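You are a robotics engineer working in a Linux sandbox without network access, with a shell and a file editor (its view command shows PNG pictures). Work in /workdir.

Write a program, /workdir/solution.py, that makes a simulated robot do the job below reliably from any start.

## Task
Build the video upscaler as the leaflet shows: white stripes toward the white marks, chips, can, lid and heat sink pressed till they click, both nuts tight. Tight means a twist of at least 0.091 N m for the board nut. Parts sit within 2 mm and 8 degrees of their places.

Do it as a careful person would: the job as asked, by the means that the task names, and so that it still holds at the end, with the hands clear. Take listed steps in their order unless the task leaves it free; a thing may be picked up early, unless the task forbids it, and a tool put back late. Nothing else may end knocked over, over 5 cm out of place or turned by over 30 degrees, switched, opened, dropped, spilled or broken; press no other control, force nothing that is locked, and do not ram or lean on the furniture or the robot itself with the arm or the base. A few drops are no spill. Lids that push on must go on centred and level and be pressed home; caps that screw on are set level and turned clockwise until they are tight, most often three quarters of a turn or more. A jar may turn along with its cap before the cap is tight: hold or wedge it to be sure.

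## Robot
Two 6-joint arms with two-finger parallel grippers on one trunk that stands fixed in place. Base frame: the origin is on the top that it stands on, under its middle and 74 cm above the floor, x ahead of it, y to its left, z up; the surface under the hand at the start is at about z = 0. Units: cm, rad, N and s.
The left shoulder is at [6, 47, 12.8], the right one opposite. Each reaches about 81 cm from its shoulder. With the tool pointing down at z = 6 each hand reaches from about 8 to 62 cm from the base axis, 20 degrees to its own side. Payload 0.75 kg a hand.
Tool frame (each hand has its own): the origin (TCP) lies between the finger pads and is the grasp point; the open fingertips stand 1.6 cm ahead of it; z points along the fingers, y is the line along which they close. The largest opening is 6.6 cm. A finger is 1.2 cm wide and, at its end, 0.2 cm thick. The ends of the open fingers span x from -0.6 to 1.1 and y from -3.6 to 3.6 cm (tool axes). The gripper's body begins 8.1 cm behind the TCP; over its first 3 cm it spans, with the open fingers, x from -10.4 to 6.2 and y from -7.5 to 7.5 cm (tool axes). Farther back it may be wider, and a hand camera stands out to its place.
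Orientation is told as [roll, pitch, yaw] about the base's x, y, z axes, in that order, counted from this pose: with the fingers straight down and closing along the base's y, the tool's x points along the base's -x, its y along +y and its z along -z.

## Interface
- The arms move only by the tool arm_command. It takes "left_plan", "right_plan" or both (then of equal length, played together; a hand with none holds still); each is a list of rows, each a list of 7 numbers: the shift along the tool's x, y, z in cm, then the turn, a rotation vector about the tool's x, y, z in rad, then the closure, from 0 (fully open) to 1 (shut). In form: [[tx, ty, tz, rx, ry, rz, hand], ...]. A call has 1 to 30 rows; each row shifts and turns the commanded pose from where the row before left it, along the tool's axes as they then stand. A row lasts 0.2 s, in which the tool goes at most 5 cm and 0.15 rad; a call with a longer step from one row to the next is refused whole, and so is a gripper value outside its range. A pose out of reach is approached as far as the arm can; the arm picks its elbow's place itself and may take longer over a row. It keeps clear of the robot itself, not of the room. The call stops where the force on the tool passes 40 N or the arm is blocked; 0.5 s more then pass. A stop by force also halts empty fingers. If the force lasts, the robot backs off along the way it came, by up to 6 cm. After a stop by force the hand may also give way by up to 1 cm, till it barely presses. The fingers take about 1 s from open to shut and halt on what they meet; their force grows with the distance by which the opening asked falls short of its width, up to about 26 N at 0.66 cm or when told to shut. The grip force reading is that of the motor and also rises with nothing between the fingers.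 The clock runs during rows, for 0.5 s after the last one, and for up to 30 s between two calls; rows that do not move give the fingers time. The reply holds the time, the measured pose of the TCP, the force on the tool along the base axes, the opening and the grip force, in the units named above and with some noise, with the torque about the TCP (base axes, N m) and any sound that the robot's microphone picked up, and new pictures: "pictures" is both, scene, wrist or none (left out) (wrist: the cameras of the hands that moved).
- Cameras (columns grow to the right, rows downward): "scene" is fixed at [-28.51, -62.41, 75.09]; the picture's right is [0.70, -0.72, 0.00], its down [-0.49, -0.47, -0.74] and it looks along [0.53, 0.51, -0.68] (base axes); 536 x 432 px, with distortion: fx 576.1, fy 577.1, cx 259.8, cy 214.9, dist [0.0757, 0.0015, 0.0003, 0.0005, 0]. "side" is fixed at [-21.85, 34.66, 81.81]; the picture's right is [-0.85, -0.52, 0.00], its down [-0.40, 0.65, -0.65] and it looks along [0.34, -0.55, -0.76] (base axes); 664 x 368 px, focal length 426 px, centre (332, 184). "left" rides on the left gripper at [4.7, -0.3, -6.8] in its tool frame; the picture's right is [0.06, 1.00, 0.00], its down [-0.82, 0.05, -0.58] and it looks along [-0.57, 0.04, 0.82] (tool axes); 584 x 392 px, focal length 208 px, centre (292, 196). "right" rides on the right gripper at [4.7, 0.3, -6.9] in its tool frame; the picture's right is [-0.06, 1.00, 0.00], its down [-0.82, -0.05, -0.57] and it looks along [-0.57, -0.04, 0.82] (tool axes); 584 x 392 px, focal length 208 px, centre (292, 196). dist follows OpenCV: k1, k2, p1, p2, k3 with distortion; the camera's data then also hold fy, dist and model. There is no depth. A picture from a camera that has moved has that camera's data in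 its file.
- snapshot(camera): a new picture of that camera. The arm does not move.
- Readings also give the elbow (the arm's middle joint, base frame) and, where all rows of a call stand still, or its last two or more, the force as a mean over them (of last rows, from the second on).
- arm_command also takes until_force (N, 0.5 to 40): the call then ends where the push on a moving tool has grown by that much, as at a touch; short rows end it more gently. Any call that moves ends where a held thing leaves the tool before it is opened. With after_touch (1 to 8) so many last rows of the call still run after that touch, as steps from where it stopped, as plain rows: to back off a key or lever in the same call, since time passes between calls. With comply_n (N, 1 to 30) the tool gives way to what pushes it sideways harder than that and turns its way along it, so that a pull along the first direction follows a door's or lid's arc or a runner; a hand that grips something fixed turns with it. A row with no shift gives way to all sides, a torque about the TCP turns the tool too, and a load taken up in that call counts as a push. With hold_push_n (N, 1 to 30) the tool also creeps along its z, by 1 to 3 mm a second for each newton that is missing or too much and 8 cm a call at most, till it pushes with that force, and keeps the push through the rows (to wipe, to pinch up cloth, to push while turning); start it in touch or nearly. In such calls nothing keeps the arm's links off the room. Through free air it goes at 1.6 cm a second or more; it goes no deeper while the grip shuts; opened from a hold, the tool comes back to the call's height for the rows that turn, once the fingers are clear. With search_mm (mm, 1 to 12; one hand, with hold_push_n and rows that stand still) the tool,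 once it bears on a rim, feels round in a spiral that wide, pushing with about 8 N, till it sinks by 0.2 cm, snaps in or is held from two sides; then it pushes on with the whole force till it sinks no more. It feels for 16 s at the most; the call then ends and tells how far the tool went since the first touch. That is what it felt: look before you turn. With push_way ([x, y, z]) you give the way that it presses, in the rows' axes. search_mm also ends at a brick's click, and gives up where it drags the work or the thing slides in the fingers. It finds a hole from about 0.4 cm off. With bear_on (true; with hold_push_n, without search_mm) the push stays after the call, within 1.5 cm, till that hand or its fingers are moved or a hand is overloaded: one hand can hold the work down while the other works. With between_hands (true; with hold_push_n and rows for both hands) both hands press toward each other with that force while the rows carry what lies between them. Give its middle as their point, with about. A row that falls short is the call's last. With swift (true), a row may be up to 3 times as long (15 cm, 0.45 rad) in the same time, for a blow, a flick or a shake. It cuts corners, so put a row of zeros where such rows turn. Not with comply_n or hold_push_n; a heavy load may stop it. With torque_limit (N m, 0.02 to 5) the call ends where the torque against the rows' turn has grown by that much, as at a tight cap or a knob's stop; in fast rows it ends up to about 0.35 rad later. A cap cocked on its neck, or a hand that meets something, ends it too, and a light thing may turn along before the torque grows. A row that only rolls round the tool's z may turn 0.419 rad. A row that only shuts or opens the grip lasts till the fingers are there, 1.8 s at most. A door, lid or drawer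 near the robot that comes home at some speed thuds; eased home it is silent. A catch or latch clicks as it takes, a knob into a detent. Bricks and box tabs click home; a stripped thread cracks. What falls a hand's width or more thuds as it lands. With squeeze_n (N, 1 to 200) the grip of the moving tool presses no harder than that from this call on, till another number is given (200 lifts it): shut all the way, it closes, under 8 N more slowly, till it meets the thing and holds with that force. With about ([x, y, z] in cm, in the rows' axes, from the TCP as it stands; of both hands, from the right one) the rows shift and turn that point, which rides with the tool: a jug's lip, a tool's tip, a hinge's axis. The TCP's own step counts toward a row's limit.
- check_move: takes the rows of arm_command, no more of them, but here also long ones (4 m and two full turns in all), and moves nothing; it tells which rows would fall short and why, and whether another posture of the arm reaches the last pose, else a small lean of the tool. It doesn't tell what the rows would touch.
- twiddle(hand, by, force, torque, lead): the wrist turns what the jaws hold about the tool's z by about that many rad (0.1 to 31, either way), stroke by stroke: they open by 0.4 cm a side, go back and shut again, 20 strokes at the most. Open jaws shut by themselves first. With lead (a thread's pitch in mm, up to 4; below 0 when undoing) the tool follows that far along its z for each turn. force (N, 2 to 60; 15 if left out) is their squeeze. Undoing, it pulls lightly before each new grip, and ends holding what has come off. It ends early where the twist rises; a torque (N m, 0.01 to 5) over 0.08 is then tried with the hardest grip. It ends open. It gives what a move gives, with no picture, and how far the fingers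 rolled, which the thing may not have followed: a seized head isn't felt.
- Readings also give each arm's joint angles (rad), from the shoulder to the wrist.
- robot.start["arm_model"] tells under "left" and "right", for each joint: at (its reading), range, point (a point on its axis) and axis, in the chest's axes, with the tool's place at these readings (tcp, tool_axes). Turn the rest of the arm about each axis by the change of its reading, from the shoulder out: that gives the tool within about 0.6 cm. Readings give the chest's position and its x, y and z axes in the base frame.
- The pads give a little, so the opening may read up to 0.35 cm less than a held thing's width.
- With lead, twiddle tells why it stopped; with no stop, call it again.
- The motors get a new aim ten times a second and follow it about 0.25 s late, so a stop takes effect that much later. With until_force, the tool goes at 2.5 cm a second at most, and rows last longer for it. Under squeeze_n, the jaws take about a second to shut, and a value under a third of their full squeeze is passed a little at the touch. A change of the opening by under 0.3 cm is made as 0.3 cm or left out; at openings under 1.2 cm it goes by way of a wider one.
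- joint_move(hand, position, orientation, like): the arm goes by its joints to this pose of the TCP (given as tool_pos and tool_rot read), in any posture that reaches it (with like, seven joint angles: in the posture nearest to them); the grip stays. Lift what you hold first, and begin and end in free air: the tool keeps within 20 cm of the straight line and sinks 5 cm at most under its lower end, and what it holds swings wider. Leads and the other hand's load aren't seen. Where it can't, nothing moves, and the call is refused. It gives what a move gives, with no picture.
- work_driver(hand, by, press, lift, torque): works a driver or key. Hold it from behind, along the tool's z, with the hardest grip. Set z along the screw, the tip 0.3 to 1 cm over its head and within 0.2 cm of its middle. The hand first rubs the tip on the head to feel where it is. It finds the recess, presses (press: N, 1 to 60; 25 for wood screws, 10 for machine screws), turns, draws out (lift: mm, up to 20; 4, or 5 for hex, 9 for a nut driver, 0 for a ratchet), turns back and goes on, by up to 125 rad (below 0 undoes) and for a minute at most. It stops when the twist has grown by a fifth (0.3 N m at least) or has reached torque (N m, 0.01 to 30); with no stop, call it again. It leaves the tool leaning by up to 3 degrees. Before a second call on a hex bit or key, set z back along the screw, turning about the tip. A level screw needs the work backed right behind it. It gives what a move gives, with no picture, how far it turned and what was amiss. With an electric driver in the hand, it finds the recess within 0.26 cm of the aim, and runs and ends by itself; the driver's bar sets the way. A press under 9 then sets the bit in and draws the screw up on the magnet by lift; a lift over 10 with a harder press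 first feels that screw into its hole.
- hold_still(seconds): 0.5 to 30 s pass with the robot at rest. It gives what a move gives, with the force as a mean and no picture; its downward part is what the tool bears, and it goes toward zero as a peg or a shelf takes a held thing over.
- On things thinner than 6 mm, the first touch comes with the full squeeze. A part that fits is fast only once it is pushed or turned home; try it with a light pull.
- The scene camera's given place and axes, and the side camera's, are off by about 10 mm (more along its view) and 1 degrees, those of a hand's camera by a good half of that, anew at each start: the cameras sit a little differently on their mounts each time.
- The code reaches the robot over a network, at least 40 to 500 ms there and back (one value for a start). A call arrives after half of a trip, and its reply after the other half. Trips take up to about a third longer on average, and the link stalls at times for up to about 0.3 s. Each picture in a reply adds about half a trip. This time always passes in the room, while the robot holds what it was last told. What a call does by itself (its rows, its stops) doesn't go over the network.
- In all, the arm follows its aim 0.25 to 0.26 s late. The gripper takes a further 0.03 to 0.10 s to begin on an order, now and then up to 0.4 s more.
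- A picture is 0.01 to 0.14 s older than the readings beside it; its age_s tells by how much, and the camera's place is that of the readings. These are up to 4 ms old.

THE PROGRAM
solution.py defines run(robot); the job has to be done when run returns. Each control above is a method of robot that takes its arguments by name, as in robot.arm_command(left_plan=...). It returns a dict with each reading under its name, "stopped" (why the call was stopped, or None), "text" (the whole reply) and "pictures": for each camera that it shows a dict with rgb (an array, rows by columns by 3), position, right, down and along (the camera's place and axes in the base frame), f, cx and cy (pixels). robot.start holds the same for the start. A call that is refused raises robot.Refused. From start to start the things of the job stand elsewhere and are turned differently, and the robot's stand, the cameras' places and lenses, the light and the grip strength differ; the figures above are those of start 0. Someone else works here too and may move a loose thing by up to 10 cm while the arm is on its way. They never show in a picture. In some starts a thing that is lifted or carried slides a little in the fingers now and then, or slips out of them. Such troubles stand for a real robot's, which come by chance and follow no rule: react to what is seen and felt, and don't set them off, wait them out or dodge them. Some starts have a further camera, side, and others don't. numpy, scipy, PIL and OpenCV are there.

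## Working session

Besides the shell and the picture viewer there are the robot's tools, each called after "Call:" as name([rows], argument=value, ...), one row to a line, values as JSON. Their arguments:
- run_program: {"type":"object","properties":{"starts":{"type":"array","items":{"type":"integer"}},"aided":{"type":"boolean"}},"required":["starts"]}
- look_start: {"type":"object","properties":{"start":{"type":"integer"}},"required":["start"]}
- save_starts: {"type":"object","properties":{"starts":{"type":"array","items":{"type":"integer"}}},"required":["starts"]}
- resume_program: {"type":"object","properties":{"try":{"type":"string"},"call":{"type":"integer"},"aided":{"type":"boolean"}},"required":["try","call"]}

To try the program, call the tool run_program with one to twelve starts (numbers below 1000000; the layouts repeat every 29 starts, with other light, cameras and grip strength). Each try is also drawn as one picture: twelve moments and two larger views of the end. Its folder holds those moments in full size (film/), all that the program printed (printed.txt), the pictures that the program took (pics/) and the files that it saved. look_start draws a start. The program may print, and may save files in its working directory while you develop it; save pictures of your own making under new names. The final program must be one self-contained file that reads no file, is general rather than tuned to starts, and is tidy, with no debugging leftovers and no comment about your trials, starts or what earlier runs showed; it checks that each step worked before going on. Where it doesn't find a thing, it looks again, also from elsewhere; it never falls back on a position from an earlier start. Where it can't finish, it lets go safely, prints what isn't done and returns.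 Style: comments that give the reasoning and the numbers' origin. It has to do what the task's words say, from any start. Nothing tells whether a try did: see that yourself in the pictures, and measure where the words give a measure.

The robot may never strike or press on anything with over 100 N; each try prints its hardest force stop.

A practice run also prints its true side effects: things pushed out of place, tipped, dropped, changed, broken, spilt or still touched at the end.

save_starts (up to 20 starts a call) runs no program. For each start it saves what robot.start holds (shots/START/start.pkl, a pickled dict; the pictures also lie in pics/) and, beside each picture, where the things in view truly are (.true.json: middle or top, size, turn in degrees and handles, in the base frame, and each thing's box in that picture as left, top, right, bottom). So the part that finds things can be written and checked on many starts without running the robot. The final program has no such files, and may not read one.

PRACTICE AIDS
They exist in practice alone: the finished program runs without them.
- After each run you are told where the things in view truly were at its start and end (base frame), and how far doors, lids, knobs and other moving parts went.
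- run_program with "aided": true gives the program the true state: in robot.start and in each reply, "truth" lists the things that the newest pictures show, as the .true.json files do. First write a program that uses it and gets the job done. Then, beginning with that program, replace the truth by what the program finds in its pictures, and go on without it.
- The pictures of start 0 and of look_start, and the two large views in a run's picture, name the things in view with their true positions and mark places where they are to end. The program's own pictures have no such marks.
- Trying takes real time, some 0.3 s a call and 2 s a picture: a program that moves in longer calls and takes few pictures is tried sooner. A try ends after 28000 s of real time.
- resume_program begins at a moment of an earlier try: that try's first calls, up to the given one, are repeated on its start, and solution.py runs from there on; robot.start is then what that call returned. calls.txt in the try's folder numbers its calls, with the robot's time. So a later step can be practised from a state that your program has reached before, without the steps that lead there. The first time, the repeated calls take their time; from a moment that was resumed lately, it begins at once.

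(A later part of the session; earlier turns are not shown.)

```bash
cd /workdir; cat src/e_job.py
```

```text
# ----------------------------------------------------------------------------------------- job
@dataclass
class Step:
    """A part's place: its top's middle in the board's frame when it is home (cm)."""
    kind: Kind
    place: tuple
    rim: float  # how much higher it stands where it has missed its seat and rests on top
    entered: float  # below this height it has found its seat

    @property
    def seat(self):
        return level(*self.place)


STEPS = [Step(LONG_CHIP, (-5.0, 4.0, 0.8), 0.44, 0.3),
         Step(FRAME_CHIP, (-6.2, 0.0, 0.8), 0.44, 0.3),
         Step(FRAME_CHIP, (-6.2, -4.0, 0.8), 0.44, 0.3),
         Step(CAN, (-0.4, -4.2, 1.0), 0.44, 0.3),
         Step(LID, (-0.2, -0.2, 0.8), 0.74, 0.4),
         Step(SINK, (1.4, 4.2, 2.6), 1.51, 0.5),
         Step(OUTPUT, (6.8, 0.0, 2.3), 0.73, 0.2),
         Step(NUT, (6.8, 4.4, 2.16), 0.61, 0.72),
         Step(NUT, (6.8, -4.4, 2.16), 0.61, 0.72)]
TRAY_FLOOR = 0.4  # cm above the bench
CLEAR = 4.7  # cm above the bench: what is carried this high passes over all parts
SPARE = 1.6  # cm by which the fingers open wider than a part
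FLAT = [0.3, 0.3, 0, 0, 0, 0.1]  # a fit of place and turn alone
IN_HAND = [0.3, 0.05, 0, 0, 0, 0.003]  # between the fingers, it is free only along them
AHEAD = np.pi / 2  # the hand's yaw with its camera toward the right shoulder
STROKE = 2.4
TIGHT = 0.091
TRAY_SIGHTS = [(14, -7), (13, -15), (13, -22), (13, -29)]
WIDE_SIGHTS = [(22, -28), (4, -28), (22, -18), (6, -18), (19, -9), (17, 0), (16, 7)]


def over(part, height, back=0.0, off_axis=0.3):
    """The hand over a part, the middle of its fingertips (0.3 cm off its axis) at that height."""
    return part @ hand_at(off_axis - back, 0, height, np.pi)


def cross_sights(views, poses):
    """Corrects the guessed height of a part to where two cameras' lines of sight meet."""
    rays = [p[:3, 3] - v.camera[:3, 3] for v, p in zip(views, poses)]
    first, second = (ray / ray[2] for ray in rays)
    apart = first - second
    rise = apart @ (poses[1] - poses[0])[:3, 3] / (apart @ apart)
    # Where they nearly agree, the guess (the tray's height) is as good as the sights, 0.06 cm.
    return shifted(poses[1], second * (rise / 2 if abs(rise) < 0.25 else rise))


def recognise(kind, view, guess, half):
    """The likeness and exact pose of a part close to a guess, its stripe at either end."""
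    turns = np.arange(-0.25, 0.26, 0.05) if kind.symmetry else np.zeros(1)
    if kind.symmetry == 1:
        turns = np.r_[turns, turns + np.pi]
    likeness, part = search_part(kind, view, guess[:3, 3], half, yaw_of(guess) + turns, 0.05)[0]
    part, step = fit_part(kind, [view], part, FLAT)
    print(' recog %.2f %.0f %.2f'%(likeness,step,fit_part.ex),part[:3,3],round(np.degrees(yaw_of(part)),1)) #DBG
    return likeness * (step * kind.mark >= kind.mark ** 2), part


class Builder:
    def __init__(self, robot):
        self.robot, self.arm = robot, Arm(robot, "right")
        self.board = None
        self.slid = np.zeros(3)  # how far the board has been slid
        self.done = []
        self.scans, self.ruled_out = [], []
        self.held = None  # the kind of part in the fingers
        self.taken = None  # the hand's pose where it first took the present part
        self.astray = False  # that part has been taken and not been laid back
        self.seated = False  # that part has been left in its seat
        self.homes = []  # the heights read at the parts that have clicked home
        self.idle = [0.03] * 3  # the torques read while a nut ran free: the wrist's friction

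    def go(self, target, clear=CLEAR):
        """Goes up, across and down, the fingertips at least `clear` above the bench between."""
        far = np.linalg.norm((target - self.arm.tool)[:2, 3]) > 1
        top = max(far * (clear + TIP), target[2, 3])
        start, end = (shifted(p, (0, 0, max(0, top - p[2, 3]))) for p in (self.arm.tool, target))
        # The arm holds back near the trunk, so the way bends round it.
        radii = np.minimum([np.linalg.norm(p[:2, 3]) for p in (start, end)], 15)
        way, count = [], int(np.linalg.norm((end - start)[:2, 3]) / 2.5) + 2
        for share in np.linspace(0, 1, count):
            point = moved(start, gap_between(end, start) * share)
            least = np.interp(share, (0, 1), radii)
            point[:2, 3] *= max(1, least / np.linalg.norm(point[:2, 3]))
            way.append(point)
        if not self.arm.travel(*way, target):
            raise Trouble(self.arm.reply["stopped"])
        if np.linalg.norm(gap_between(target, self.arm.tool)[:3])>.8: print('  SHORT',target[:3,3],gap_between(target, self.arm.tool)) #DBG
        if np.linalg.norm(gap_between(target, self.arm.tool)[:3]) > 2.5:
            raise Trouble("the hand does not get where it should")

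    # ---- the board

    def make_room(self):
        """Takes the left hand away where it starts over the work, and the right one there."""
        left = Arm(self.robot, "left")
        if left.tool[1, 3] < 30:
            left.play(left.rows(left.chain.forward(left.q + [0, -0.3, 0.2, 0, 0, 0])))
            left.travel(hand_at(26, 42, 26, 0))
        self.go(hand_at(18, -25, 18, AHEAD))
        self.arm.reset_aim()

    def find_board(self):
        for x, y in ((17, 1), (17, 7), (17, -6), (21, 3), (12, 7), (15, -12)):
            self.go(hand_at(x, y, 13, AHEAD))
            view = self.arm.look()
            board, pads, pixels = search_board(view.rgb, view.camera, (x, y), 12)
            print('find_board',len(pads),to_twist(board)) #DBG
            if len(pads) >= 14:
                self.board = level(*board[:2, 3], BOARD_TOP, yaw_of(board))
                return view, board, pads, pixels
        raise Trouble("the board is not to be seen")

    def survey(self):
        """Finds the board and, with its pads as marks, how the arm and its camera really stand."""
        arm = self.arm
        arm.offsets, arm.mount, arm.closure = np.zeros(6), MOUNT, 0.0
        view, board, pads, pixels = self.find_board()
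        sights, pictures = [(arm.q, pads, pixels)], [view.rgb]
        x, y = max(board[0, 3], 16), min(board[1, 3], 4)
        for dx, dy, z, yaw, lean in ((0, 0, 7, 0, 0), (-2, -4, 6, 0.5, 0.25),
                                     (4, -4, 7, -0.5, -0.25), (4, -8, 12, 0, 0.35),
                                     (-2, -9, 6, -0.3, 0), (3, -1, 9, 0.7, -0.3)):
            arm.travel(hand_at(x + dx, y + dy, z, AHEAD + yaw, lean))
            view = arm.look()
            pictures.append(view.rgb)
            _, pads, pixels = fit_board(view.rgb, view.camera, board, [1, 1, 1, 0.05, 0.05, 0.05])
            if len(pads) < 20:
                _, pads, pixels = search_board(view.rgb, view.camera, board[:2, 3], 3)
            if len(pads) >= 14:
                sights.append((arm.q, pads, pixels))
            board, miss = calibrate(arm, sights, board)
        found = square_fingers(arm, pictures)
        print('survey',len(sights),round(miss,2),round(found,2),arm.offsets,to_twist(inverse(MOUNT)@arm.mount),to_twist(board)) #DBG
        if len(sights) < 5 or miss > 0.5 or found < 0.3:
            raise Trouble("the pictures of the board do not agree")
        self.board = board

    def approach(self, where, clear=CLEAR):
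        """Goes to a pose in the board's frame and measures the board from there.

        What the readings are off by in this posture then cancels. Returns the view.
        """
        # Once fitted, the output board hides the pads around it, so the middle ones must serve.
        sight = over(level(0, where[1, 3] / 2, 0), 4.5) if len(self.done) > 6 else where
        for _ in range(3):
            flat = level(*self.board[:2, 3], BOARD_TOP, yaw_of(self.board))
            self.go(flat @ sight, clear)
            view = self.arm.look()
            spread = [0.5, 0.5, 0.05, 0.003, 0.003, 0.05]
            board, pads, _ = fit_board(view.rgb, view.camera, flat, spread)
            print('  board',len(pads),to_twist(inverse(flat)@board)) #DBG
            if len(pads) >= 7:
                self.board = board
                if sight is not where:
                    self.go(board @ where, clear)
                    view = self.arm.look()
                return view
            self.find_board()
            if np.linalg.norm((self.board - flat)[:2, 3]) > 2 and self.cramped(np.zeros(3)) > 2.2:
                raise Trouble("the board has been moved out of easy reach")
        raise Trouble("the board is not to be seen from close by")

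    def scan(self, places):
        self.scans, self.ruled_out = [], []
        self.arm.closure = 0.0
        for x, y in places:
            self.go(hand_at(x, y, 13, AHEAD))
            self.scans.append(self.arm.look())

    def cramped(self, shifts):
        """By how many cm the seats left would be out of easy reach, were the board shifted."""
        seats = carry(self.board, [step.place for step in STEPS[len(self.done):]])
        seats = (seats + shifts[..., None, :])[..., :2]
        # Beyond 55 cm from the shoulder the elbow is nearly straight; the gripper needs 9 cm
        # from the trunk's axis, and 3.5 more allow for the joints' offsets.
        far = np.linalg.norm(seats - self.arm.chain.points[0, :2], axis=-1).max(axis=-1) - 55
        near = 12.5 - np.linalg.norm(seats, axis=-1).min(axis=-1)
        return np.maximum(far, 0) + np.maximum(near, 0)

    def covered(self, shifts):
        """How many square cm of other things the board would run into, were it shifted."""
        middle, yaw, step = self.board[:2, 3], yaw_of(self.board), 0.5
        grid = bench_grid(middle, 24, 0, step)
        free = draw([(slab(10.6, 7.6), 1)], 24, step, yaw) > 0
        for view in self.scans:
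            pixels = project(inverse(view.camera), grid)
            r, g, b = cv2.split(sample(colour(view.rgb), pixels))
            free |= inside(view.rgb, pixels) & (g - np.maximum(r, b) > 0.05 * (g + 20))
        cells = correlate([np.float32(~free)], [draw([(slab(10.5, 7.5), 1)], 14, step, yaw)])
        i, j = (np.clip(np.round(shifts[..., k] / step).astype(int), -20, 20) + 20 for k in (0, 1))
        return cells[j, i] * step ** 2

    def bring_board_near(self):
        """Where seats are out of easy reach, slides the board as little as will do."""
        shifts = bench_grid((0, 0), 10, 0, 0.5).reshape(-1, 3)
        for _ in range(2):
            if self.cramped(np.zeros(3)) < (2.2 if self.slid.any() else 1.2):
                return
            self.scan([TRAY_SIGHTS[0], TRAY_SIGHTS[1], (17, 2)])
            cost = (self.cramped(shifts) + 0.1 * np.linalg.norm(shifts, axis=1)
                    + 0.2 * self.covered(shifts))
            shift = shifts[cost.argmin()]
            print('cramped',self.cramped(np.zeros(3)),self.cramped(shift),self.covered(shift),shift) #DBG
            self.scans = []
            if np.linalg.norm(shift) < 1:
                return
            self.slide_board(shift)

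    def slide_board(self, shift):
        """Slides the board by the header, or by the jack block once that stands over it."""
        arm = self.arm
        width, top = (OUTPUT.width, 2.3) if len(self.done) > 6 else (2.6, 0.8)
        arm.closure = 1 - (width + SPARE) / OPENING
        self.approach(over(level(6.8, 0, top), 2.0))
        before, grasp = self.board, over(self.board @ level(6.8, 0, top), -0.45)
        arm.travel(shifted(grasp, (0, 0, 1.5)), pace=1)
        arm.descend(grasp, 0, 0.6)
        arm.grip(0)
        print('slide gap',arm.gap) #DBG
        if abs(arm.gap - width) < 0.4:
            goal = shifted(arm.tool, shift)
            arm.travel(goal, pace=0.4)
            for _ in range(2):  # the board's friction holds the soft arm back
                print('  slide lag',gap_between(goal, arm.tool)[:3],arm.force) #DBG
                arm.nudge(np.clip(gap_between(goal, arm.tool), -0.8, 0.8) * [1, 1, 0, 0, 0, 0])
        arm.let_go(width + SPARE, 2)
        self.find_board()
        self.slid[:2] += (self.board - before)[:2, 3]

    # ---- the parts

    def on_board(self, part):
        return np.all(np.abs((inverse(self.board) @ part)[:2, 3]) < (10.0, 7.0))

    def candidates(self, kind, anywhere):
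        """Where the scans show something like the part, the likeliest first."""
        turns = np.arange(-1.5, 1.6, 0.15) - AHEAD if kind.symmetry else [-AHEAD]
        found = []
        for view in self.scans:
            middle = (*view.camera[:2, 3] + (0, 4), TRAY_FLOOR + kind.stand + kind.tall)
            found += [(likeness, part) for likeness, part in search_part(kind, view, middle, 16, turns)
                      if likeness > kind.least - 0.2 and not self.on_board(part)]
            if anywhere and np.linalg.norm(view.camera[:2, 3] - self.board[:2, 3]) < 15:
                middle = (*self.board[:2, 3], BOARD_TOP + 0.4 + kind.tall)
                found += [(likeness, part)
                          for likeness, part in search_part(kind, view, middle, 11, turns)
                          if likeness > kind.least - 0.2 and self.on_board(part)]
        # Farther out stands the leaflet, whose drawings look like the parts; nearer, the trunk.
        found = [(likeness, part) for likeness, part in sorted(found, key=lambda f: -f[0])
                 if part[0, 3] < 26 and np.linalg.norm(part[:2, 3]) > 9]
        print(' cand',kind.name,' | '.join('%.2f %s %d'%(s,P[:2,3].round(1),np.degrees(yaw_of(P))) for s,P in found[:5])) #DBG
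        return [part for _, part in found]

    def measure(self, kind, part):
        """Looks closely from two places. Returns the part's pose, or None if it is not there."""
        views, poses = [], []
        self.arm.closure = 1 - (kind.width + SPARE) / OPENING
        for back, height, turn in ((3.5, 3.6, 0.5), (0.0, 2.0, 2.0)):
            # The gripper is long: till a part is sure, it does not swing round toward the leaflet.
            yaw = np.clip(yaw_of(level(0, 0, 0, AHEAD) @ part), -turn, turn) - AHEAD
            self.go(over(level(*part[:3, 3], yaw), height, back), min(CLEAR, part[2, 3] + height))
            views.append(self.arm.look())
            likeness, part = recognise(kind, views[-1], part, 1.8)
            # The wrist cannot turn far enough for a part that lies the wrong way round.
            if likeness < kind.least - 0.15 or np.cos(yaw_of(part) + AHEAD) < -0.4:
                return None
            poses.append(part)
        likeness, part = recognise(kind, views[-1], cross_sights(views, poses), 0.3)
        # What it lies on tells a low part from a tall one of like outline.
        low, high = (BOARD_TOP, 3.7) if self.on_board(part) else (0, TRAY_FLOOR + kind.stand)
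        fits = likeness > kind.least and low - 0.35 < part[2, 3] - kind.tall < high + 0.4
        return part if fits else None

    def find(self, kind):
        """Goes by the last scan, then scans the tray anew, then all the bench within reach."""
        fitted = [carry(self.board, step.place)[:2] for step in self.done]
        near = TRAY_SIGHTS + [(17, 2)] * self.astray
        for places, tries in (([], 1), (near, 4), (WIDE_SIGHTS, 6)):
            if places:
                self.scan(places)
            anywhere = self.astray or places is WIDE_SIGHTS
            looks = on_any_ground(kind) if anywhere else kind
            for part in self.candidates(looks, anywhere):
                if tries and all(np.linalg.norm(part[:2, 3] - p) > 1.5 for p in self.ruled_out + fitted):
                    tries -= 1
                    self.ruled_out.append(part[:2, 3])
                    part = self.measure(looks, part)
                    if part is not None:
                        return part
        raise Trouble("the %s is not to be seen" % kind.name)

    def check_grip(self, kind):
        """The pads give, so the opening reads up to 0.35 cm short."""
        if not -0.35 < self.arm.gap - kind.width < 0.25:
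            self.held = None
            raise Trouble("the %s is not in the fingers" % kind.name)

    def pick(self, kind, part):
        """Takes a part and lifts it. Returns its pose in the tool's frame."""
        arm = self.arm
        grasp = over(part, -kind.depth, off_axis=0.3 if kind.symmetry else 0.0)
        arm.travel(shifted(grasp, (0, 0, 1.4)), pace=1)
        if arm.descend(grasp, 0, kind.depth + 0.15) > kind.depth / 2:
            raise Trouble("the fingers do not get round the %s" % kind.name)
        arm.grip(0)
        self.check_grip(kind)
        before=part #DBG
        view = arm.look()
        # The fingers have centred and squared it; the picture tells the rest.
        middle = inverse(part) @ arm.tool @ inverse(over(np.eye(4), 0))
        part, _ = fit_part(kind, [view], part @ level(0, middle[1, 3], 0, yaw_of(middle)), IN_HAND)
        explained=fit_part.ex #DBG
        grip = inverse(arm.tool) @ part
        print(' pick z %.2f'%part[2,3],'closing',to_twist(inverse(before)@part)[[0,1,5]],'held',to_twist(inverse(before)@grasp@grip),round(explained,2),arm.gap) #DBG
        self.held, self.astray = kind, True
        if self.taken is None:
            self.taken = arm.tool
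        arm.rise(1)
        return grip

    def put_down(self):
        """Lays what the fingers still hold back where it came from, and gets clear."""
        arm, kind = self.arm, self.held
        arm.play(arm.rest(3))
        if kind and arm.gap > kind.width - 0.35:
            self.go(shifted(self.taken, (0, 0, 2)), CLEAR + kind.tall)
            arm.descend(self.taken, -0.8, 1.0)
            self.astray = False
        self.held = None
        arm.let_go(arm.gap + SPARE, 3)
        arm.aim = arm.chain.forward(arm.q)
        arm.reset_aim()
        self.go(level(*arm.tool[:2, 3], 0) @ hand_at(0, 0, 10, AHEAD))
        self.scans = []

    def insert(self, step, grip):
        """Carries a part to its seat and lowers it till it has entered."""
        arm, kind = self.arm, step.kind
        for dx, dy in ((0, 0), (0, 0), (0, 0.06), (0, -0.06), (0.08, 0), (-0.08, 0)):
            hover = step.seat @ level(0, 0, step.rim + 1.5) @ inverse(grip)
            view = self.approach(hover, CLEAR + kind.tall - kind.depth)
            self.check_grip(kind)
            now, _ = fit_part(kind, [view], arm.tool @ grip, IN_HAND)
            explained=fit_part.ex #DBG
            slip = to_twist(inverse(arm.tool @ grip) @ now)
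            print('  in hand',slip[[0,1,5]],round(explained,2),arm.gap) #DBG
            if np.linalg.norm(slip[:2]) > 0.05:
                raise Trouble("the %s has slid in the fingers" % kind.name)
            goal = self.board @ step.seat @ level(dx, dy, 0) @ inverse(grip)
            height = arm.descend(goal, -0.1, step.rim + 0.15)
            self.check_grip(kind)
            if height < step.entered:
                self.held, self.seated = None, True
                return
            arm.rise(0.8)
        raise Trouble("the %s does not enter its seat" % kind.name)

    def feel(self, step):
        """Rests the shut fingertips on a part. Returns how far above home its top is."""
        arm = self.arm
        self.approach(over(step.seat, 2.0))
        arm.grip(0)
        home = over(self.board @ step.seat, 0)
        arm.travel(shifted(home, (0, 0, 1.5)), pace=0.5)
        return arm.descend(home, -0.35, step.entered + 0.3) - np.mean(self.homes or [0])

    def press(self, step):
        """Presses a part home with the shut fingertips, till it clicks."""
        arm, clicks = self.arm, self.arm.clicks
        height = self.feel(step)
        if not -0.25 < height < step.entered + 0.03:
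            self.seated = False
            raise Trouble("the %s is not in its seat" % step.kind.name)
        s='' #DBG
        for _ in range(14):
            if arm.clicks > clicks or arm.force[2] > 33 or not arm.push(3):
                break
            s+=' (%d %d %d|%.0f)'%(*np.round(-gap_between(over(self.board@step.seat,0),arm.tool)[:3]*100),arm.force[2]) #DBG
        height = arm.tool[2, 3] - over(self.board @ step.seat, 0)[2, 3]
        print('  press',s[-100:],round(height,2),arm.force,arm.clicks-clicks) #DBG
        arm.let_go(0, 2.5)
        # A click may go unheard; a part that lies level with its seat under 33 N is home too.
        if arm.clicks > clicks:
            self.homes.append(height)
        elif height - np.mean(self.homes or [0]) > 0.07:
            raise Trouble("the %s does not click" % step.kind.name)

    def stroke(self, end):
        """Turns the held nut till the wrist reads `end`. Returns the twists that it bore, if any."""
        arm, twists = self.arm, []
        while arm.q[5] < end - 0.1:
            if not twists and arm.roll(end - arm.q[5], 0.2, torque_limit=0.07):
                self.idle.append(arm.torque)
                break
            arm.roll(0.12, 0.12)
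            twists.append(arm.twist() - np.median(self.idle))
            print('  creep',len(self.idle),round(end-arm.q[5],2),round(twists[-1],3),round(np.median(self.idle),3),arm.gap) #DBG
            if len(twists) > 1 and max(twists[-2:]) < TIGHT / 2:
                twists = []
            elif len(twists) > 5 or sum(twist > 1.35 * TIGHT for twist in twists) > 1:
                break
        return twists

    def turn_nut(self):
        """Screws the held nut down stroke by stroke. Returns the twist that it surely took."""
        arm = self.arm
        end, best, firm = arm.q[5] + STROKE / 2, 0.0, 0
        for count in range(24):
            self.check_grip(NUT)
            twists = self.stroke(end)
            if len(twists) > 1:
                best, firm = max(best, sorted(twists)[-2]), firm + 1
            if best > 1.15 * TIGHT or firm > 3:
                break
            if count == 0:
                arm.play(arm.rest(3))
                arm.push(min(0, 7.5 - arm.force[2]))
            arm.grip(2.3)
            arm.roll(end - STROKE - arm.q[5], 0.4)
            arm.grip(0)
        print('  nut',count,arm.tool[:3,3],round(best,3)) #DBG
        return best

    def feel_nut(self, step):
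        """Returns how far above home the nut stands on its stud, whose bare tip lies 0.26 lower."""
        height = self.feel(step)
        self.arm.let_go(0, 1.5)
        if not -0.15 < height < step.entered:
            self.seated = False
            raise Trouble("the nut is not on its stud")
        return height

    def retake_nut(self, step):
        arm = self.arm
        height = self.feel_nut(step)
        arm.grip(NUT.width + SPARE)
        arm.descend(over(self.board @ step.seat, height - NUT.depth, off_axis=0), 0.1, 0.9)
        arm.grip(0)

    def tighten(self, step):
        arm = self.arm
        twist = self.turn_nut()
        arm.grip(2.5)
        arm.rise(3.5)
        arm.reset_aim()
        height = self.feel_nut(step)
        print('  nut height',round(height,2),round(twist,3)) #DBG
        if height > 0.2 and twist > TIGHT:
            raise Stuck("the nut jams %.1f cm short of home" % height)
        if height > 0.2 or twist < 1.05 * TIGHT:
            raise Trouble("the nut is not tight: it took %.3f N m" % twist)

    def fit(self, step):
        arm, kind = self.arm, step.kind
        clicks = arm.clicks
        if not self.seated:
            self.bring_board_near()
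            part = self.find(kind)
            askew = self.astray and self.on_board(part)
            grip = self.pick(kind, part)
            if askew:
                raise Trouble("the %s may lie askew, so it goes back to the tray" % kind.name)
            clicks = arm.clicks
            self.insert(step, grip)
            if kind is not NUT:
                arm.let_go(kind.width + SPARE, kind.depth + 1.8)
        elif kind is NUT:
            self.retake_nut(step)
        if kind is NUT:
            self.tighten(step)
        elif kind is not OUTPUT and arm.clicks == clicks:
            self.press(step)

    def persist(self, action, tries):
        """Runs an action till it works; in between, it lays down what it holds."""
        for attempt in range(tries):
            try:
                if attempt:
                    self.put_down()
                return action()
            except Stuck:
                raise
            except (Trouble, self.robot.Refused) as trouble:
                print("Trouble:", trouble)
                self.arm.look();print('  TRUTH',self.arm.reply['time_s'],[(u['name'][:6],u['centre'],u['yaw'],u['tilt']) for u in self.arm.reply.get('truth',[]) if u['name']==TAG[0] or 'upsc' in u['name']]) #DBG
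        raise Stuck("%d tries have failed" % tries)

    def build(self):
        self.make_room()
        TAG[0]='survey' #DBG
        self.persist(self.survey, 3)
        for step in STEPS:
            TAG[0]=step.kind.name;print('==',step.kind.name,self.arm.reply['time_s']) #DBG
            self.taken, self.astray, self.seated = None, False, False
            self.persist(lambda: self.fit(step), 6)
            self.done.append(step)
        TAG[0]='end' #DBG
        if np.linalg.norm(self.slid) > 3:
            self.persist(lambda: self.slide_board(-self.slid), 3)
        self.go(hand_at(17, -3, 14, AHEAD));self.arm.grip(OPENING);self.arm.look() #DBG

    def withdraw(self):
        if self.held or self.arm.tool[2, 3] < CLEAR + TIP:
            self.put_down()
        self.go(hand_at(18, -25, 18, AHEAD))


def run(robot):
    np.set_printoptions(precision=3,suppress=True,linewidth=200) #DBG
    builder = Builder(robot)
    for action in (builder.build, builder.withdraw):
        try:
            action()
        except (Trouble, robot.Refused) as trouble:
            print("Stopped:", trouble)
        except Exception: import traceback;print(traceback.format_exc()) #DBG
    left = [step.kind.name for step in STEPS[len(builder.done):]]
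    print("Not done: " + ", ".join(left) if left else "All parts are fitted.")
    import pickle;pickle.dump((LOG,builder.board,None,builder.arm.offsets,builder.arm.mount),open('log.pkl','wb')) #DBG
    print('END',builder.arm.reply['time_s']) #DBG
```

```bash
cd /workdir; cat src/c_arm.py src/d_parts.py
```

```text
# -------------------------------------------------------------------------------------- moving
OPENING = 6.6  # cm, the fingers wide open
TIP = 1.6  # cm from the TCP to the fingertips
MOUNT = from_twist([4.651, 0.264, -6.868, -0.468, -0.498, 1.576])  # the camera, as drawn
# How far each joint's aim must lead it, either way, before friction lets it follow (rad).
STICK = np.array([0.003, 0.017, 0.008, 0.005, 0.003, 0.002])
SAG = np.array([0.0, 0.020, 0.007, 0.0, 0.002, 0.0])  # how far its weight pulls each joint down
STIFF = np.array([150, 300, 330, 40, 120, 40])  # N m per rad
STEP = 0.13  # cm; the motors' aims ignore changes of less than a millimetre


LOG=[];TAG=[""] #DBG
class Trouble(Exception):
    """A step did not work; it may be tried again."""


class Stuck(Trouble):
    """Trying again would not help, or would do harm."""


class Arm:
    """One arm. Poses given to it are true ones: it allows for the joints' offsets."""

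    def __init__(self, robot, side):
        self.robot, self.side = robot, side
        self.chain = Chain(robot.start, side)
        self.offsets, self.mount = np.zeros(6), MOUNT
        self.closure = 0.0
        self.clicks = 0
        self.take(robot.start)
        self.aim = self.chain.forward(self.q)

    def take(self, reply):
        """Notes a reply's readings. The pose is told more finely than the joint angles."""
        self.reply = reply
        coarse = np.array(reply[self.side + "_joint angles"])[Chain.JOINTS]
        fine = self.chain.solve(read_pose(reply, self.side), coarse)
        self.q = coarse if fine is None else fine
        if reply.get('heard') or reply.get('stopped'): print('   EXTRA',reply['time_s'],reply.get('heard'),reply.get('stopped')) #DBG
        self.clicks += "snap" in str(reply.get("heard"))
        self.gap = reply[self.side + "_finger_gap"]
        self.force = np.array(reply.get(self.side + "_mean force", reply[self.side + "_ft_force"]))
        # About the hand's own axis, only the last joint's friction shows in the torque.
        self.torque = -read_pose(reply, self.side)[:3, 2] @ reply[self.side + "_moment"]
        return reply

    @property
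    def tool(self):
        return self.chain.forward(self.q + self.offsets)

    @property
    def camera(self):
        return self.tool @ self.mount

    def joints_for(self, target, near=None):
        q = self.chain.solve(target, (self.q if near is None else near) + self.offsets)
        if q is None or np.any(np.clip(q - self.offsets, *self.chain.limits.T) != q - self.offsets):
            raise Trouble("a pose is out of reach")
        return q - self.offsets

    def rows(self, *aims, pace=4.5):
        """Rows that lead from the present aim through others, at most `pace` cm and 0.14 rad each."""
        rows = []
        for start, aim in zip((self.aim, *aims), aims):
            turn = to_twist(inverse(start) @ aim)[3:]
            shift = aim[:3, 3] - start[:3, 3]
            n = int(max(np.linalg.norm(shift) / pace, np.linalg.norm(turn) / 0.14)) + 1
            axes = [(start @ pose(turn=turn * k / n))[:3, :3] for k in range(n)]
            rows += [[*(a.T @ shift / n), *(turn / n), self.closure] for a in axes]
        return rows

    def play(self, rows, **options):
        for k in range(0, len(rows), 30):
            plan = [[float(v) for v in row] for row in rows[k:k + 30]]
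            self.take(self.robot.arm_command(**{self.side + "_plan": plan}, **options))
            if self.reply["stopped"]:
                self.aim = self.chain.forward(self.q)
                return False
            for row in plan:
                self.aim = self.aim @ from_twist(row)
        return True

    def rest(self, rows=1):
        return [[0, 0, 0, 0, 0, 0, self.closure]] * rows

    def aim_at(self, q, way):
        """The aim that brings the joints to q against their weight and friction, moving this way."""
        reach = np.linalg.norm(self.chain.forward(q)[:2, 3] - self.chain.points[0, :2])
        grow = np.array([1, reach / 50, 1, 1, 1, 1])  # the shoulder's load grows with the reach
        return self.chain.forward(q + grow * (np.clip(way / 0.002, -1, 1) * STICK - SAG))

    def travel(self, *targets, pace=3.0):
        """Goes along straight lines, to within about 0.3 cm."""
        q, aims = self.q, []
        for start, target in zip((self.tool, *targets), targets):
            twist = gap_between(target, start)
            n = int(max(np.linalg.norm(twist[:3]) / pace, np.linalg.norm(twist[3:]) / 0.1)) + 1
            for k in range(1, n + 1):
                before, q = q, self.joints_for(moved(start, twist * k / n), q)
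                if not aims:
                    aims.append(self.aim_at(before, q - before))
                aims.append(self.aim_at(q, q - before))
        return self.play(self.rows(*aims))

    def reset_aim(self):
        """Names the aim outright, in free air. Rows only shift it, so it is unknown at the start
        and after a stop."""
        turn = Rotation.from_matrix(self.aim[:3, :3] @ DOWN[:3, :3]).as_euler("xyz")
        before=self.tool #DBG
        self.take(self.robot.joint_move(hand=self.side, position=self.aim[:3, 3].tolist(),
                                        orientation=turn.tolist(),
                                        like=np.insert(self.q, 2, 0).tolist()))
        print('  reset',gap_between(self.tool,before),self.reply['stopped']) #DBG

    def nudge(self, twist):
        return self.play(self.rows(moved(self.aim, twist), pace=0.5))

    def push(self, newtons):
        """Bears down that much harder, straight down: each joint is bent by its share."""
        jac = self.chain.jacobian(self.q)
        bend = -jac[2] / 100 * newtons / STIFF
        return self.play(self.rows(moved(self.aim, jac @ bend), pace=0.3) + self.rest(2))

    def descend(self, goal, end, touch):
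        """Steps down over a pose to the height `end` above it, or till something bears the hand.

        Joints that keep moving one way follow far more finely than joints that hunt, so the hand
        is steered while it sinks. A halt only counts below the height `touch`. Returns the height.
        """
        outward = np.r_[goal[:2, 3] - self.chain.points[0, :2], 0]
        outward /= np.linalg.norm(outward)
        lag, forces = 0.0, []
        s='' #DBG
        for step in range(60):
            error = gap_between(goal, self.tool)
            height = -error[2]
            s+=' (%d %d %d|%.0f)'%(round(100*np.cross(outward,error[:3])[2]),round(-100*outward@error[:3]),round(100*height),self.force[2]) #DBG
            if np.linalg.norm(error[:2]) > 1.5:
                raise Trouble("the hand is held off its way")
            forces.append(self.force[2])
            borne = self.force[2] - min(np.median(forces[:5]), 6)
            if height < end + 0.05 or lag > 0.9 or (lag > 0.4 and borne > 4) or borne > 12:
                break
            # The arm gives way outward as it sticks and slips, so that error is met more gently.
            error[:3] = 0.9 * error[:3] - 0.4 * outward * (outward @ error[:3])
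            error[2] = -STEP
            error[3:] *= 0.8 if step < 4 else 0.0
            if not self.nudge(error):
                break
            sunk = height - (self.tool[2, 3] - goal[2, 3])
            lag = max(0.0, lag + STEP - sunk) if height < touch else 0.0
        print('  down',step,s,np.round(gap_between(goal,self.tool)[3:]*1000)) #DBG
        return self.tool[2, 3] - goal[2, 3]

    def rise(self, by, pace=0.5):
        return self.travel(shifted(self.tool, (0, 0, by)), pace=pace)

    def roll(self, angle, step, **options):
        """Turns the hand clockwise about its own axis."""
        n = int(np.ceil(abs(angle) / step))
        return self.play([[0, 0, 0, 0, 0, angle / n, self.closure]] * n, **options)

    def twist(self):
        """The torque that holds the hand back from turning clockwise; the mean of six readings."""
        readings = []
        for _ in range(6):
            self.play(self.rest(1))
            readings.append(self.torque)
        return np.mean(readings)

    def grip(self, gap):
        self.closure = float(np.clip(1 - gap / OPENING, 0, 1))
        self.play(self.rest(1))

    def let_go(self, gap, rise):
        """Takes its weight off the work, opens and rises."""
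        if self.force[2] > 6:
            self.push(3 - self.force[2])
        self.grip(min(gap, OPENING))
        self.rise(rise)

    def look(self):
        self.play(self.rest(1), pictures="wrist")
        rgb = self.reply["pictures"][self.side]["rgb"]
        LOG.append(dict(tag=TAG[0], rgb=rgb, q=self.q, cam=self.camera, tool=self.tool, gap=self.gap, truth=self.reply.get("truth"), t=self.reply["time_s"], mount=self.mount)) #DBG
        return View(rgb, self.camera, behind_fingers(self, rgb.shape, 2))


def hand_at(x, y, z, yaw, lean=0.0):
    """The tool with its fingertips' middle at a point, leaning away from its camera's side."""
    return level(x, y, z, yaw) @ DOWN @ pose(turn=(0, -lean, 0)) @ pose((0, 0, -TIP))


def calibrate(arm, views, board):
    """Fits the joints' offsets, the camera's mount and the board's place to pads seen.

    Each view is (joint readings, pads, their pixels). Returns the board and the rms miss in px.
    """
    def unpack(x):
        return x[:6], MOUNT @ from_twist(x[6:12]), level(x[12], x[13], BOARD_TOP, x[14])

    def misses(x):
        offsets, mount, place = unpack(x)
        out = [project(inverse(arm.chain.forward(q + offsets) @ mount) @ place, PAD_POINTS[pads])
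               - pixels for q, pads, pixels in views]
        return np.r_[np.concatenate(out).ravel(), x[:12] / spread]

    spread = np.array([0.003] + [0.05] * 5 + [1.0] * 3 + [0.05] * 3)
    x = np.r_[arm.offsets, to_twist(inverse(MOUNT) @ arm.mount), board[:2, 3], yaw_of(board)]
    fit = least_squares(misses, x, x_scale="jac")
    arm.offsets, arm.mount, board = unpack(fit.x)
    return board, np.sqrt(np.mean(fit.fun[:-12] ** 2))


def finger_edges(gap):
    """The outline of both fingertips as the hand camera sees it, in the tool's frame."""
    sides = []
    for s in (-1, 1):
        y = s * (gap / 2 + 0.02)
        sides += [edge((-0.19, y, TIP), (-0.39, y, -2.0), (-1, 0, 0), trim=0.3),
                  edge((-0.19, y, TIP), (0.87, y, TIP), (0, -s, 1), 0.05, 0.15),
                  edge((0.87, y + s * 0.05, TIP), (1.38, y + s * 1.24, -1.0), (1, 0, 0), trim=0.3)]
    return np.concatenate(sides)


def behind_fingers(arm, shape, margin):
    """The pixels that the fingers cover: their tips' outline, drawn on to the picture's rim."""
    mask = np.zeros(shape[:2], np.uint8)
    for s in (-1, 1):
        y = s * arm.gap / 2
        far, near, out, back = project(inverse(arm.mount), [
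            (-0.19, y, TIP), (0.87, y, TIP), (1.38, y + s * 1.24, -1.0), (-0.39, y, -2.0)])
        bend = near + 1.5 * (out - near)
        corners = [far, near, bend, bend + (s * 300, -10), bend + (s * 300, 300),
                   far + 6 * (back - far)]
        cv2.fillPoly(mask, [np.round(corners).astype(np.int32)], 1)
    return cv2.dilate(mask, np.ones((2 * margin + 1,) * 2, np.uint8))


def square_fingers(arm, pictures):
    """Finds the last joint's offset, which only shows in how the fingers lie in the picture.

    The fingers are grey and the bench and board are not, so they stand out in the mean colour
    strength of some pictures. Returns the share of their outline that was found.
    """
    colour = np.mean([np.ptp(rgb, axis=2) for rgb in pictures], axis=0).astype(np.float32)
    edges, hand = finger_edges(arm.gap), np.eye(4)
    for reach in (14, 8, 4, 2):
        pixels, normals, fall = find_edges(-colour, inverse(arm.mount) @ hand, edges, reach)
        good = fall > 2
        hand, miss = fit_pose(arm.mount, hand, np.eye(4), [0.1, 0.1, 0.1, 0.001, 0.001, 0.1],
                              edges[good, 0], pixels[good], normals[good], reach / 4)
    roll = yaw_of(hand)
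    arm.offsets[5] += roll
    arm.mount = level(0, 0, 0, -roll) @ arm.mount
    print('fingers',to_twist(hand)) #DBG
    return np.sum(np.abs(miss) < 1) / len(edges)


# --------------------------------------------------------------------------------------- parts
# A part's frame has its origin at the middle of its top, x away from the stripe, z up.


def prism(corners, top=0.0, foot=None):
    return np.array([(x, y, z) for z in {top, top if foot is None else foot} for x, y in corners])


def slab(half_x, half_y):
    return box(-half_x, half_x, -half_y, half_y)


def grey(rgb):
    return rgb.astype(np.float32).mean(axis=2, keepdims=True)


def colour(rgb):
    return rgb.astype(np.float32)


@dataclass
class Kind:
    """What is known of a kind of part; lengths in cm, measured in close pictures of it."""
    name: str
    width: float  # where the jaws take it
    tall: float  # from its foot to its top
    stand: float  # the foam under it in the tray
    depth: float  # how far below its top the fingertips go
    symmetry: int  # how often it looks the same in a full turn; 0 if it is round
    regions: list  # each is some convex bodies of one shade, the later covering the earlier
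    shades: list  # of the ground and the regions: one row for each way that light may fall
    patch: np.ndarray  # the body whose picture is searched for
    core: np.ndarray  # the body whose picture is fitted; it leaves out rims that may glint
    least: float  # the likeness from close by that other things stay under
    mark: float = 0  # how much lighter the last region is at least, or darker if below 0
    grounds: tuple = ()  # the shades of the ground where it does not lie in the tray
    channel: object = grey


def chip(name, half, text):
    top, patch = slab(half, 0.69), prism(slab(half + 0.2, 0.89), 0, -0.35)
    stripe = box(0.135 - half, 0.5 - half, -0.62, 0.62)
    regions = [[prism(top, 0, -0.35)], [prism(top)], [prism(box(*line)) for line in text],
               [prism(stripe)]]
    return Kind(name, 1.38, 0.65, 0.5, 0.3, 1, regions, [(130, 70, 40, 80, 210)], patch, patch,
                least=0.7, mark=35, grounds=(65,))


LONG_CHIP = chip("long scaler chip", 2.575, [(-1.45, 1.85, 0.08, 0.44), (-0.85, 1.25, -0.44, -0.08)])
FRAME_CHIP = chip("frame store chip", 1.575, [(-0.85, 1.25, 0.06, 0.33), (-0.6, 1.0, -0.33, -0.06)])
CAN = Kind("clock can", 1.27, 0.8, 0.5, 0.4, 1,
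           [[prism(slab(1.0, 0.6))], [prism(box(-0.93, -0.55, -0.48, 0.48))],
            [prism(box(-0.47, 0.83, -0.26, 0.26))],
            [prism(box(-0.38, -0.05, -0.11, 0.11)), prism(box(0.07, 0.74, -0.12, 0.12))]],
           [(125, metal, 205, 185, 110) for metal in (110, 150, 210)],
           prism(slab(1.2, 0.8)), prism(box(-0.8, 0.8, -0.45, 0.45)),
           least=0.55, mark=-25, grounds=(75,))
LID = Kind("shield lid", 3.0, 0.8, 0.0, 0.5, 2,
           [[prism(ring(x, y, 0.1, 8)) for x in (-1, 0, 1) for y in (-0.6, 0.6)]],
           [(130, 40)], prism(slab(1.45, 1.1)), prism(slab(1.45, 1.1)), least=0.5, mark=-15)
SINK = Kind("heat sink", 1.3, 2.2, 0.0, 1.0, 2,
            [[prism(slab(1.18, 0.67), 0, -2.2)], [prism(slab(1.18, 0.67))]],
            [(130, 35, 35)], prism(slab(1.4, 0.9)), prism(slab(1.4, 0.9), 0.1, -2.3),
            least=0.75, grounds=(75,))
OUTPUT = Kind("output board", 4.1, 1.5, 0.0, 0.9, 1,
              [[prism(box(-0.55, 0.55, y - 0.45, y + 0.45))] for y in (1.38, 0, -1.38)],
              [((40, 40, 40), (190, 35, 35), (200, 200, 200), (190, 150, 25))],
              prism(slab(0.75, 2.0)), prism(slab(0.75, 2.0)), least=0.7, channel=colour)
NUT = Kind("board nut", 1.5, 1.2, 0.0, 0.8, 0,
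           [[prism(ring(0, 0, 0.75, 24), 0, -1.2)], [prism(ring(0, 0, 0.74, 24))],
            [prism(ring(0, 0, 0.26, 12))]],
           [((140, 140, 140), (160, 120, 40), np.multiply((120, 90, 25), shine), (70, 55, 20))
            for shine in (1, 1.9)], prism(ring(0, 0, 0.95, 16)), prism(ring(0, 0, 0.52, 16)),
           least=0.68, mark=-8, grounds=((50, 115, 80), (30, 50, 125)), channel=colour)


@dataclass
class View:
    rgb: np.ndarray
    camera: np.ndarray
    hidden: np.ndarray  # the pixels that the fingers cover


def on_any_ground(kind):
    """The kind as it may look on the bench or the board too, at the price of more false finds."""
    more = [(ground, *shades[1:]) for ground in kind.grounds for shades in kind.shades]
    return replace(kind, shades=kind.shades + more)


def correlate(layers, patterns):
    return sum(cv2.matchTemplate(layer, pattern.astype(np.float32), cv2.TM_CCORR)
               for layer, pattern in zip(layers, patterns))


def search_part(kind, view, middle, half, yaws, step=0.1):
    """Matches drawings of the part with a top view of a level square, in each of some turns.

    Logarithms of the shades are compared, less a plane for the light; a likeness of 1 means the
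    same pattern at the same contrast. Returns the best places as (likeness, pose), in order.
    """
    n = int(np.linalg.norm(kind.patch[:, :2], axis=1).max() / step) + 2
    grid = bench_grid(middle, half + n * step, middle[2], step)
    pixels = project(inverse(view.camera), grid)
    unseen = (~inside(view.rgb, pixels) | (sample(view.hidden, pixels) > 0)).astype(np.float32)
    top = cv2.GaussianBlur(sample(kind.channel(view.rgb), pixels), (0, 0), 0.04 / step)
    layers = np.array(cv2.split(np.log((np.maximum(top, 0) + 20) / 100)))
    hull = cv2.convexHull(kind.patch[:, :2].astype(np.float32))[:, 0]
    shapes = [(body[body[:, 2] == 0, :2], k + 1) for k, bodies in enumerate(kind.regions)
              for body in bodies]
    scores = []
    for yaw in yaws:
        mask = draw([(hull, 1)], n * step, step, yaw)
        y, x = np.indices(mask.shape)
        light = np.linalg.qr(np.c_[mask.ravel(), (mask * x).ravel(), (mask * y).ravel()])[0]
        own = correlate([np.sum(layers ** 2, axis=0)], [mask])
        for plane in light.T:
            own -= correlate([layers.sum(axis=0)], [plane.reshape(mask.shape)]) ** 2 / len(layers)
        labels = draw(shapes, (n + 1 / 3) * step, step / 3, yaw).astype(int)
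        likeness = []
        for shades in kind.shades:
            drawing = cv2.GaussianBlur(np.array(shades, np.float32)[labels], (0, 0), 0.24 / step)
            drawing = np.log(np.array(cv2.split(drawing[1::3, 1::3])) + 20) * mask
            drawing -= (light @ (light.T @ drawing.mean(axis=0).ravel())).reshape(mask.shape)
            likeness.append(2 * correlate(layers, drawing) / (np.abs(own) + np.sum(drawing ** 2)))
        scores.append(np.max(likeness, axis=0) * (correlate([unseen], [mask]) < 0.1 * mask.sum()))
    best, turn = np.max(scores, axis=0), np.argmax(scores, axis=0)
    found = []
    for _ in range(4):
        j, i = np.unravel_index(best.argmax(), best.shape)
        found.append((best[j, i], level(*grid[j + n, i + n], yaws[turn[j, i]])))
        cv2.circle(best, (int(i), int(j)), int(1.3 / step), 0.0, -1)
    return found


def depth_in(body, to_camera, pixels):
    """How far each pixel lies inside the outline of a convex body, in px."""
    corners = project(to_camera, body)
    corners = corners[cv2.convexHull(corners.astype(np.float32), returnPoints=False)[:, 0]]
    along = np.roll(corners, -1, axis=0) - corners
    inward = along[:, ::-1] * [-1, 1] / (np.linalg.norm(along, axis=1, keepdims=True) + 1e-9)
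    return (pixels @ inward.T - np.sum(corners * inward, axis=1)).min(axis=1)


def shares(kind, to_camera, pixels, blur):
    """A column for each region's share of each pixel, and three for a sloping ground."""
    columns = [sum(expit(1.7 * depth_in(body, to_camera, pixels) / blur) for body in bodies)
               for bodies in kind.regions]
    return np.c_[np.transpose(columns), np.ones(len(pixels)), (pixels - pixels.mean(axis=0)) / 50]


def fit_part(kind, views, guess, spread, blurs=(1.6, 1.0, 1.0)):
    """The pose at which a part's regions, each of whatever shade suits it, explain the pictures.

    `spread` says how far each part of the twist may go. Returns the pose and how much lighter
    the last region is than what it covers.
    """
    spread = np.array(spread, float) * [1, 1, 1, 1, 1, kind.symmetry > 0]
    free, v = np.flatnonzero(spread), np.zeros(6)
    for blur in blurs:
        patches = []
        for view in views:
            to_camera = inverse(view.camera) @ guess
            corners = project(to_camera @ from_twist(v), kind.core)
            low = np.clip(corners.min(axis=0), 0, view.rgb.shape[1::-1]).astype(int)
            high = np.clip(corners.max(axis=0) + 1, 0, view.rgb.shape[1::-1]).astype(int)
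            pixels = np.mgrid[low[0]:high[0], low[1]:high[1]].reshape(2, -1).T
            keep = depth_in(kind.core, to_camera @ from_twist(v), pixels) > 0
            pixels = pixels[keep & (view.hidden[pixels[:, 1], pixels[:, 0]] == 0)]
            if len(pixels) < 50:
                return guess, 0.0
            # The camera's own blur is about 0.87 px.
            soft = cv2.GaussianBlur(kind.channel(view.rgb), (0, 0), np.sqrt(blur ** 2 - 0.75))
            values = soft[pixels[:, 1], pixels[:, 0]].reshape(len(pixels), -1)
            patches.append((to_camera, pixels, values, np.ones((len(pixels), 1))))
        for _ in range(3):
            normal, right = np.diag(1 / spread[free] ** 2), -v[free] / spread[free] ** 2
            for to_camera, pixels, values, weight in patches:
                columns = shares(kind, to_camera @ from_twist(v), pixels, blur)
                solver = np.linalg.pinv(columns * weight, 1e-4)
                shades = solver @ (values * weight)
                miss = values - columns @ shades
                noise = 1.5 * np.median(np.abs(miss)) + 0.5
                jac = []
                for d in np.eye(6)[free] * 1e-3:
                    change = shares(kind, to_camera @ from_twist(v + d), pixels, blur) - columns
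                    change = change @ shades * weight / 1e-3
                    jac.append((change - (columns * weight) @ (solver @ change)).ravel())
                jac = np.array(jac) / (4 * noise)  # neighbouring pixels are far from independent
                normal += jac @ jac.T
                right += jac @ (miss * weight).ravel() / (4 * noise)
                weight[:] = (1 + np.mean(miss ** 2, axis=1, keepdims=True) / (2.5 * noise) ** 2) ** -0.5
            v[free] += np.linalg.solve(normal, right)
    fit_part.dbg=[pixels, values, columns @ shades, shades, np.sqrt(np.diag(np.linalg.inv(normal)))] #DBG
    fit_part.ex=1 - np.mean(miss ** 2) / np.mean(values.var(axis=0) + 1) #DBG
    return guess @ from_twist(v), shades[len(kind.regions) - 1].mean()
```

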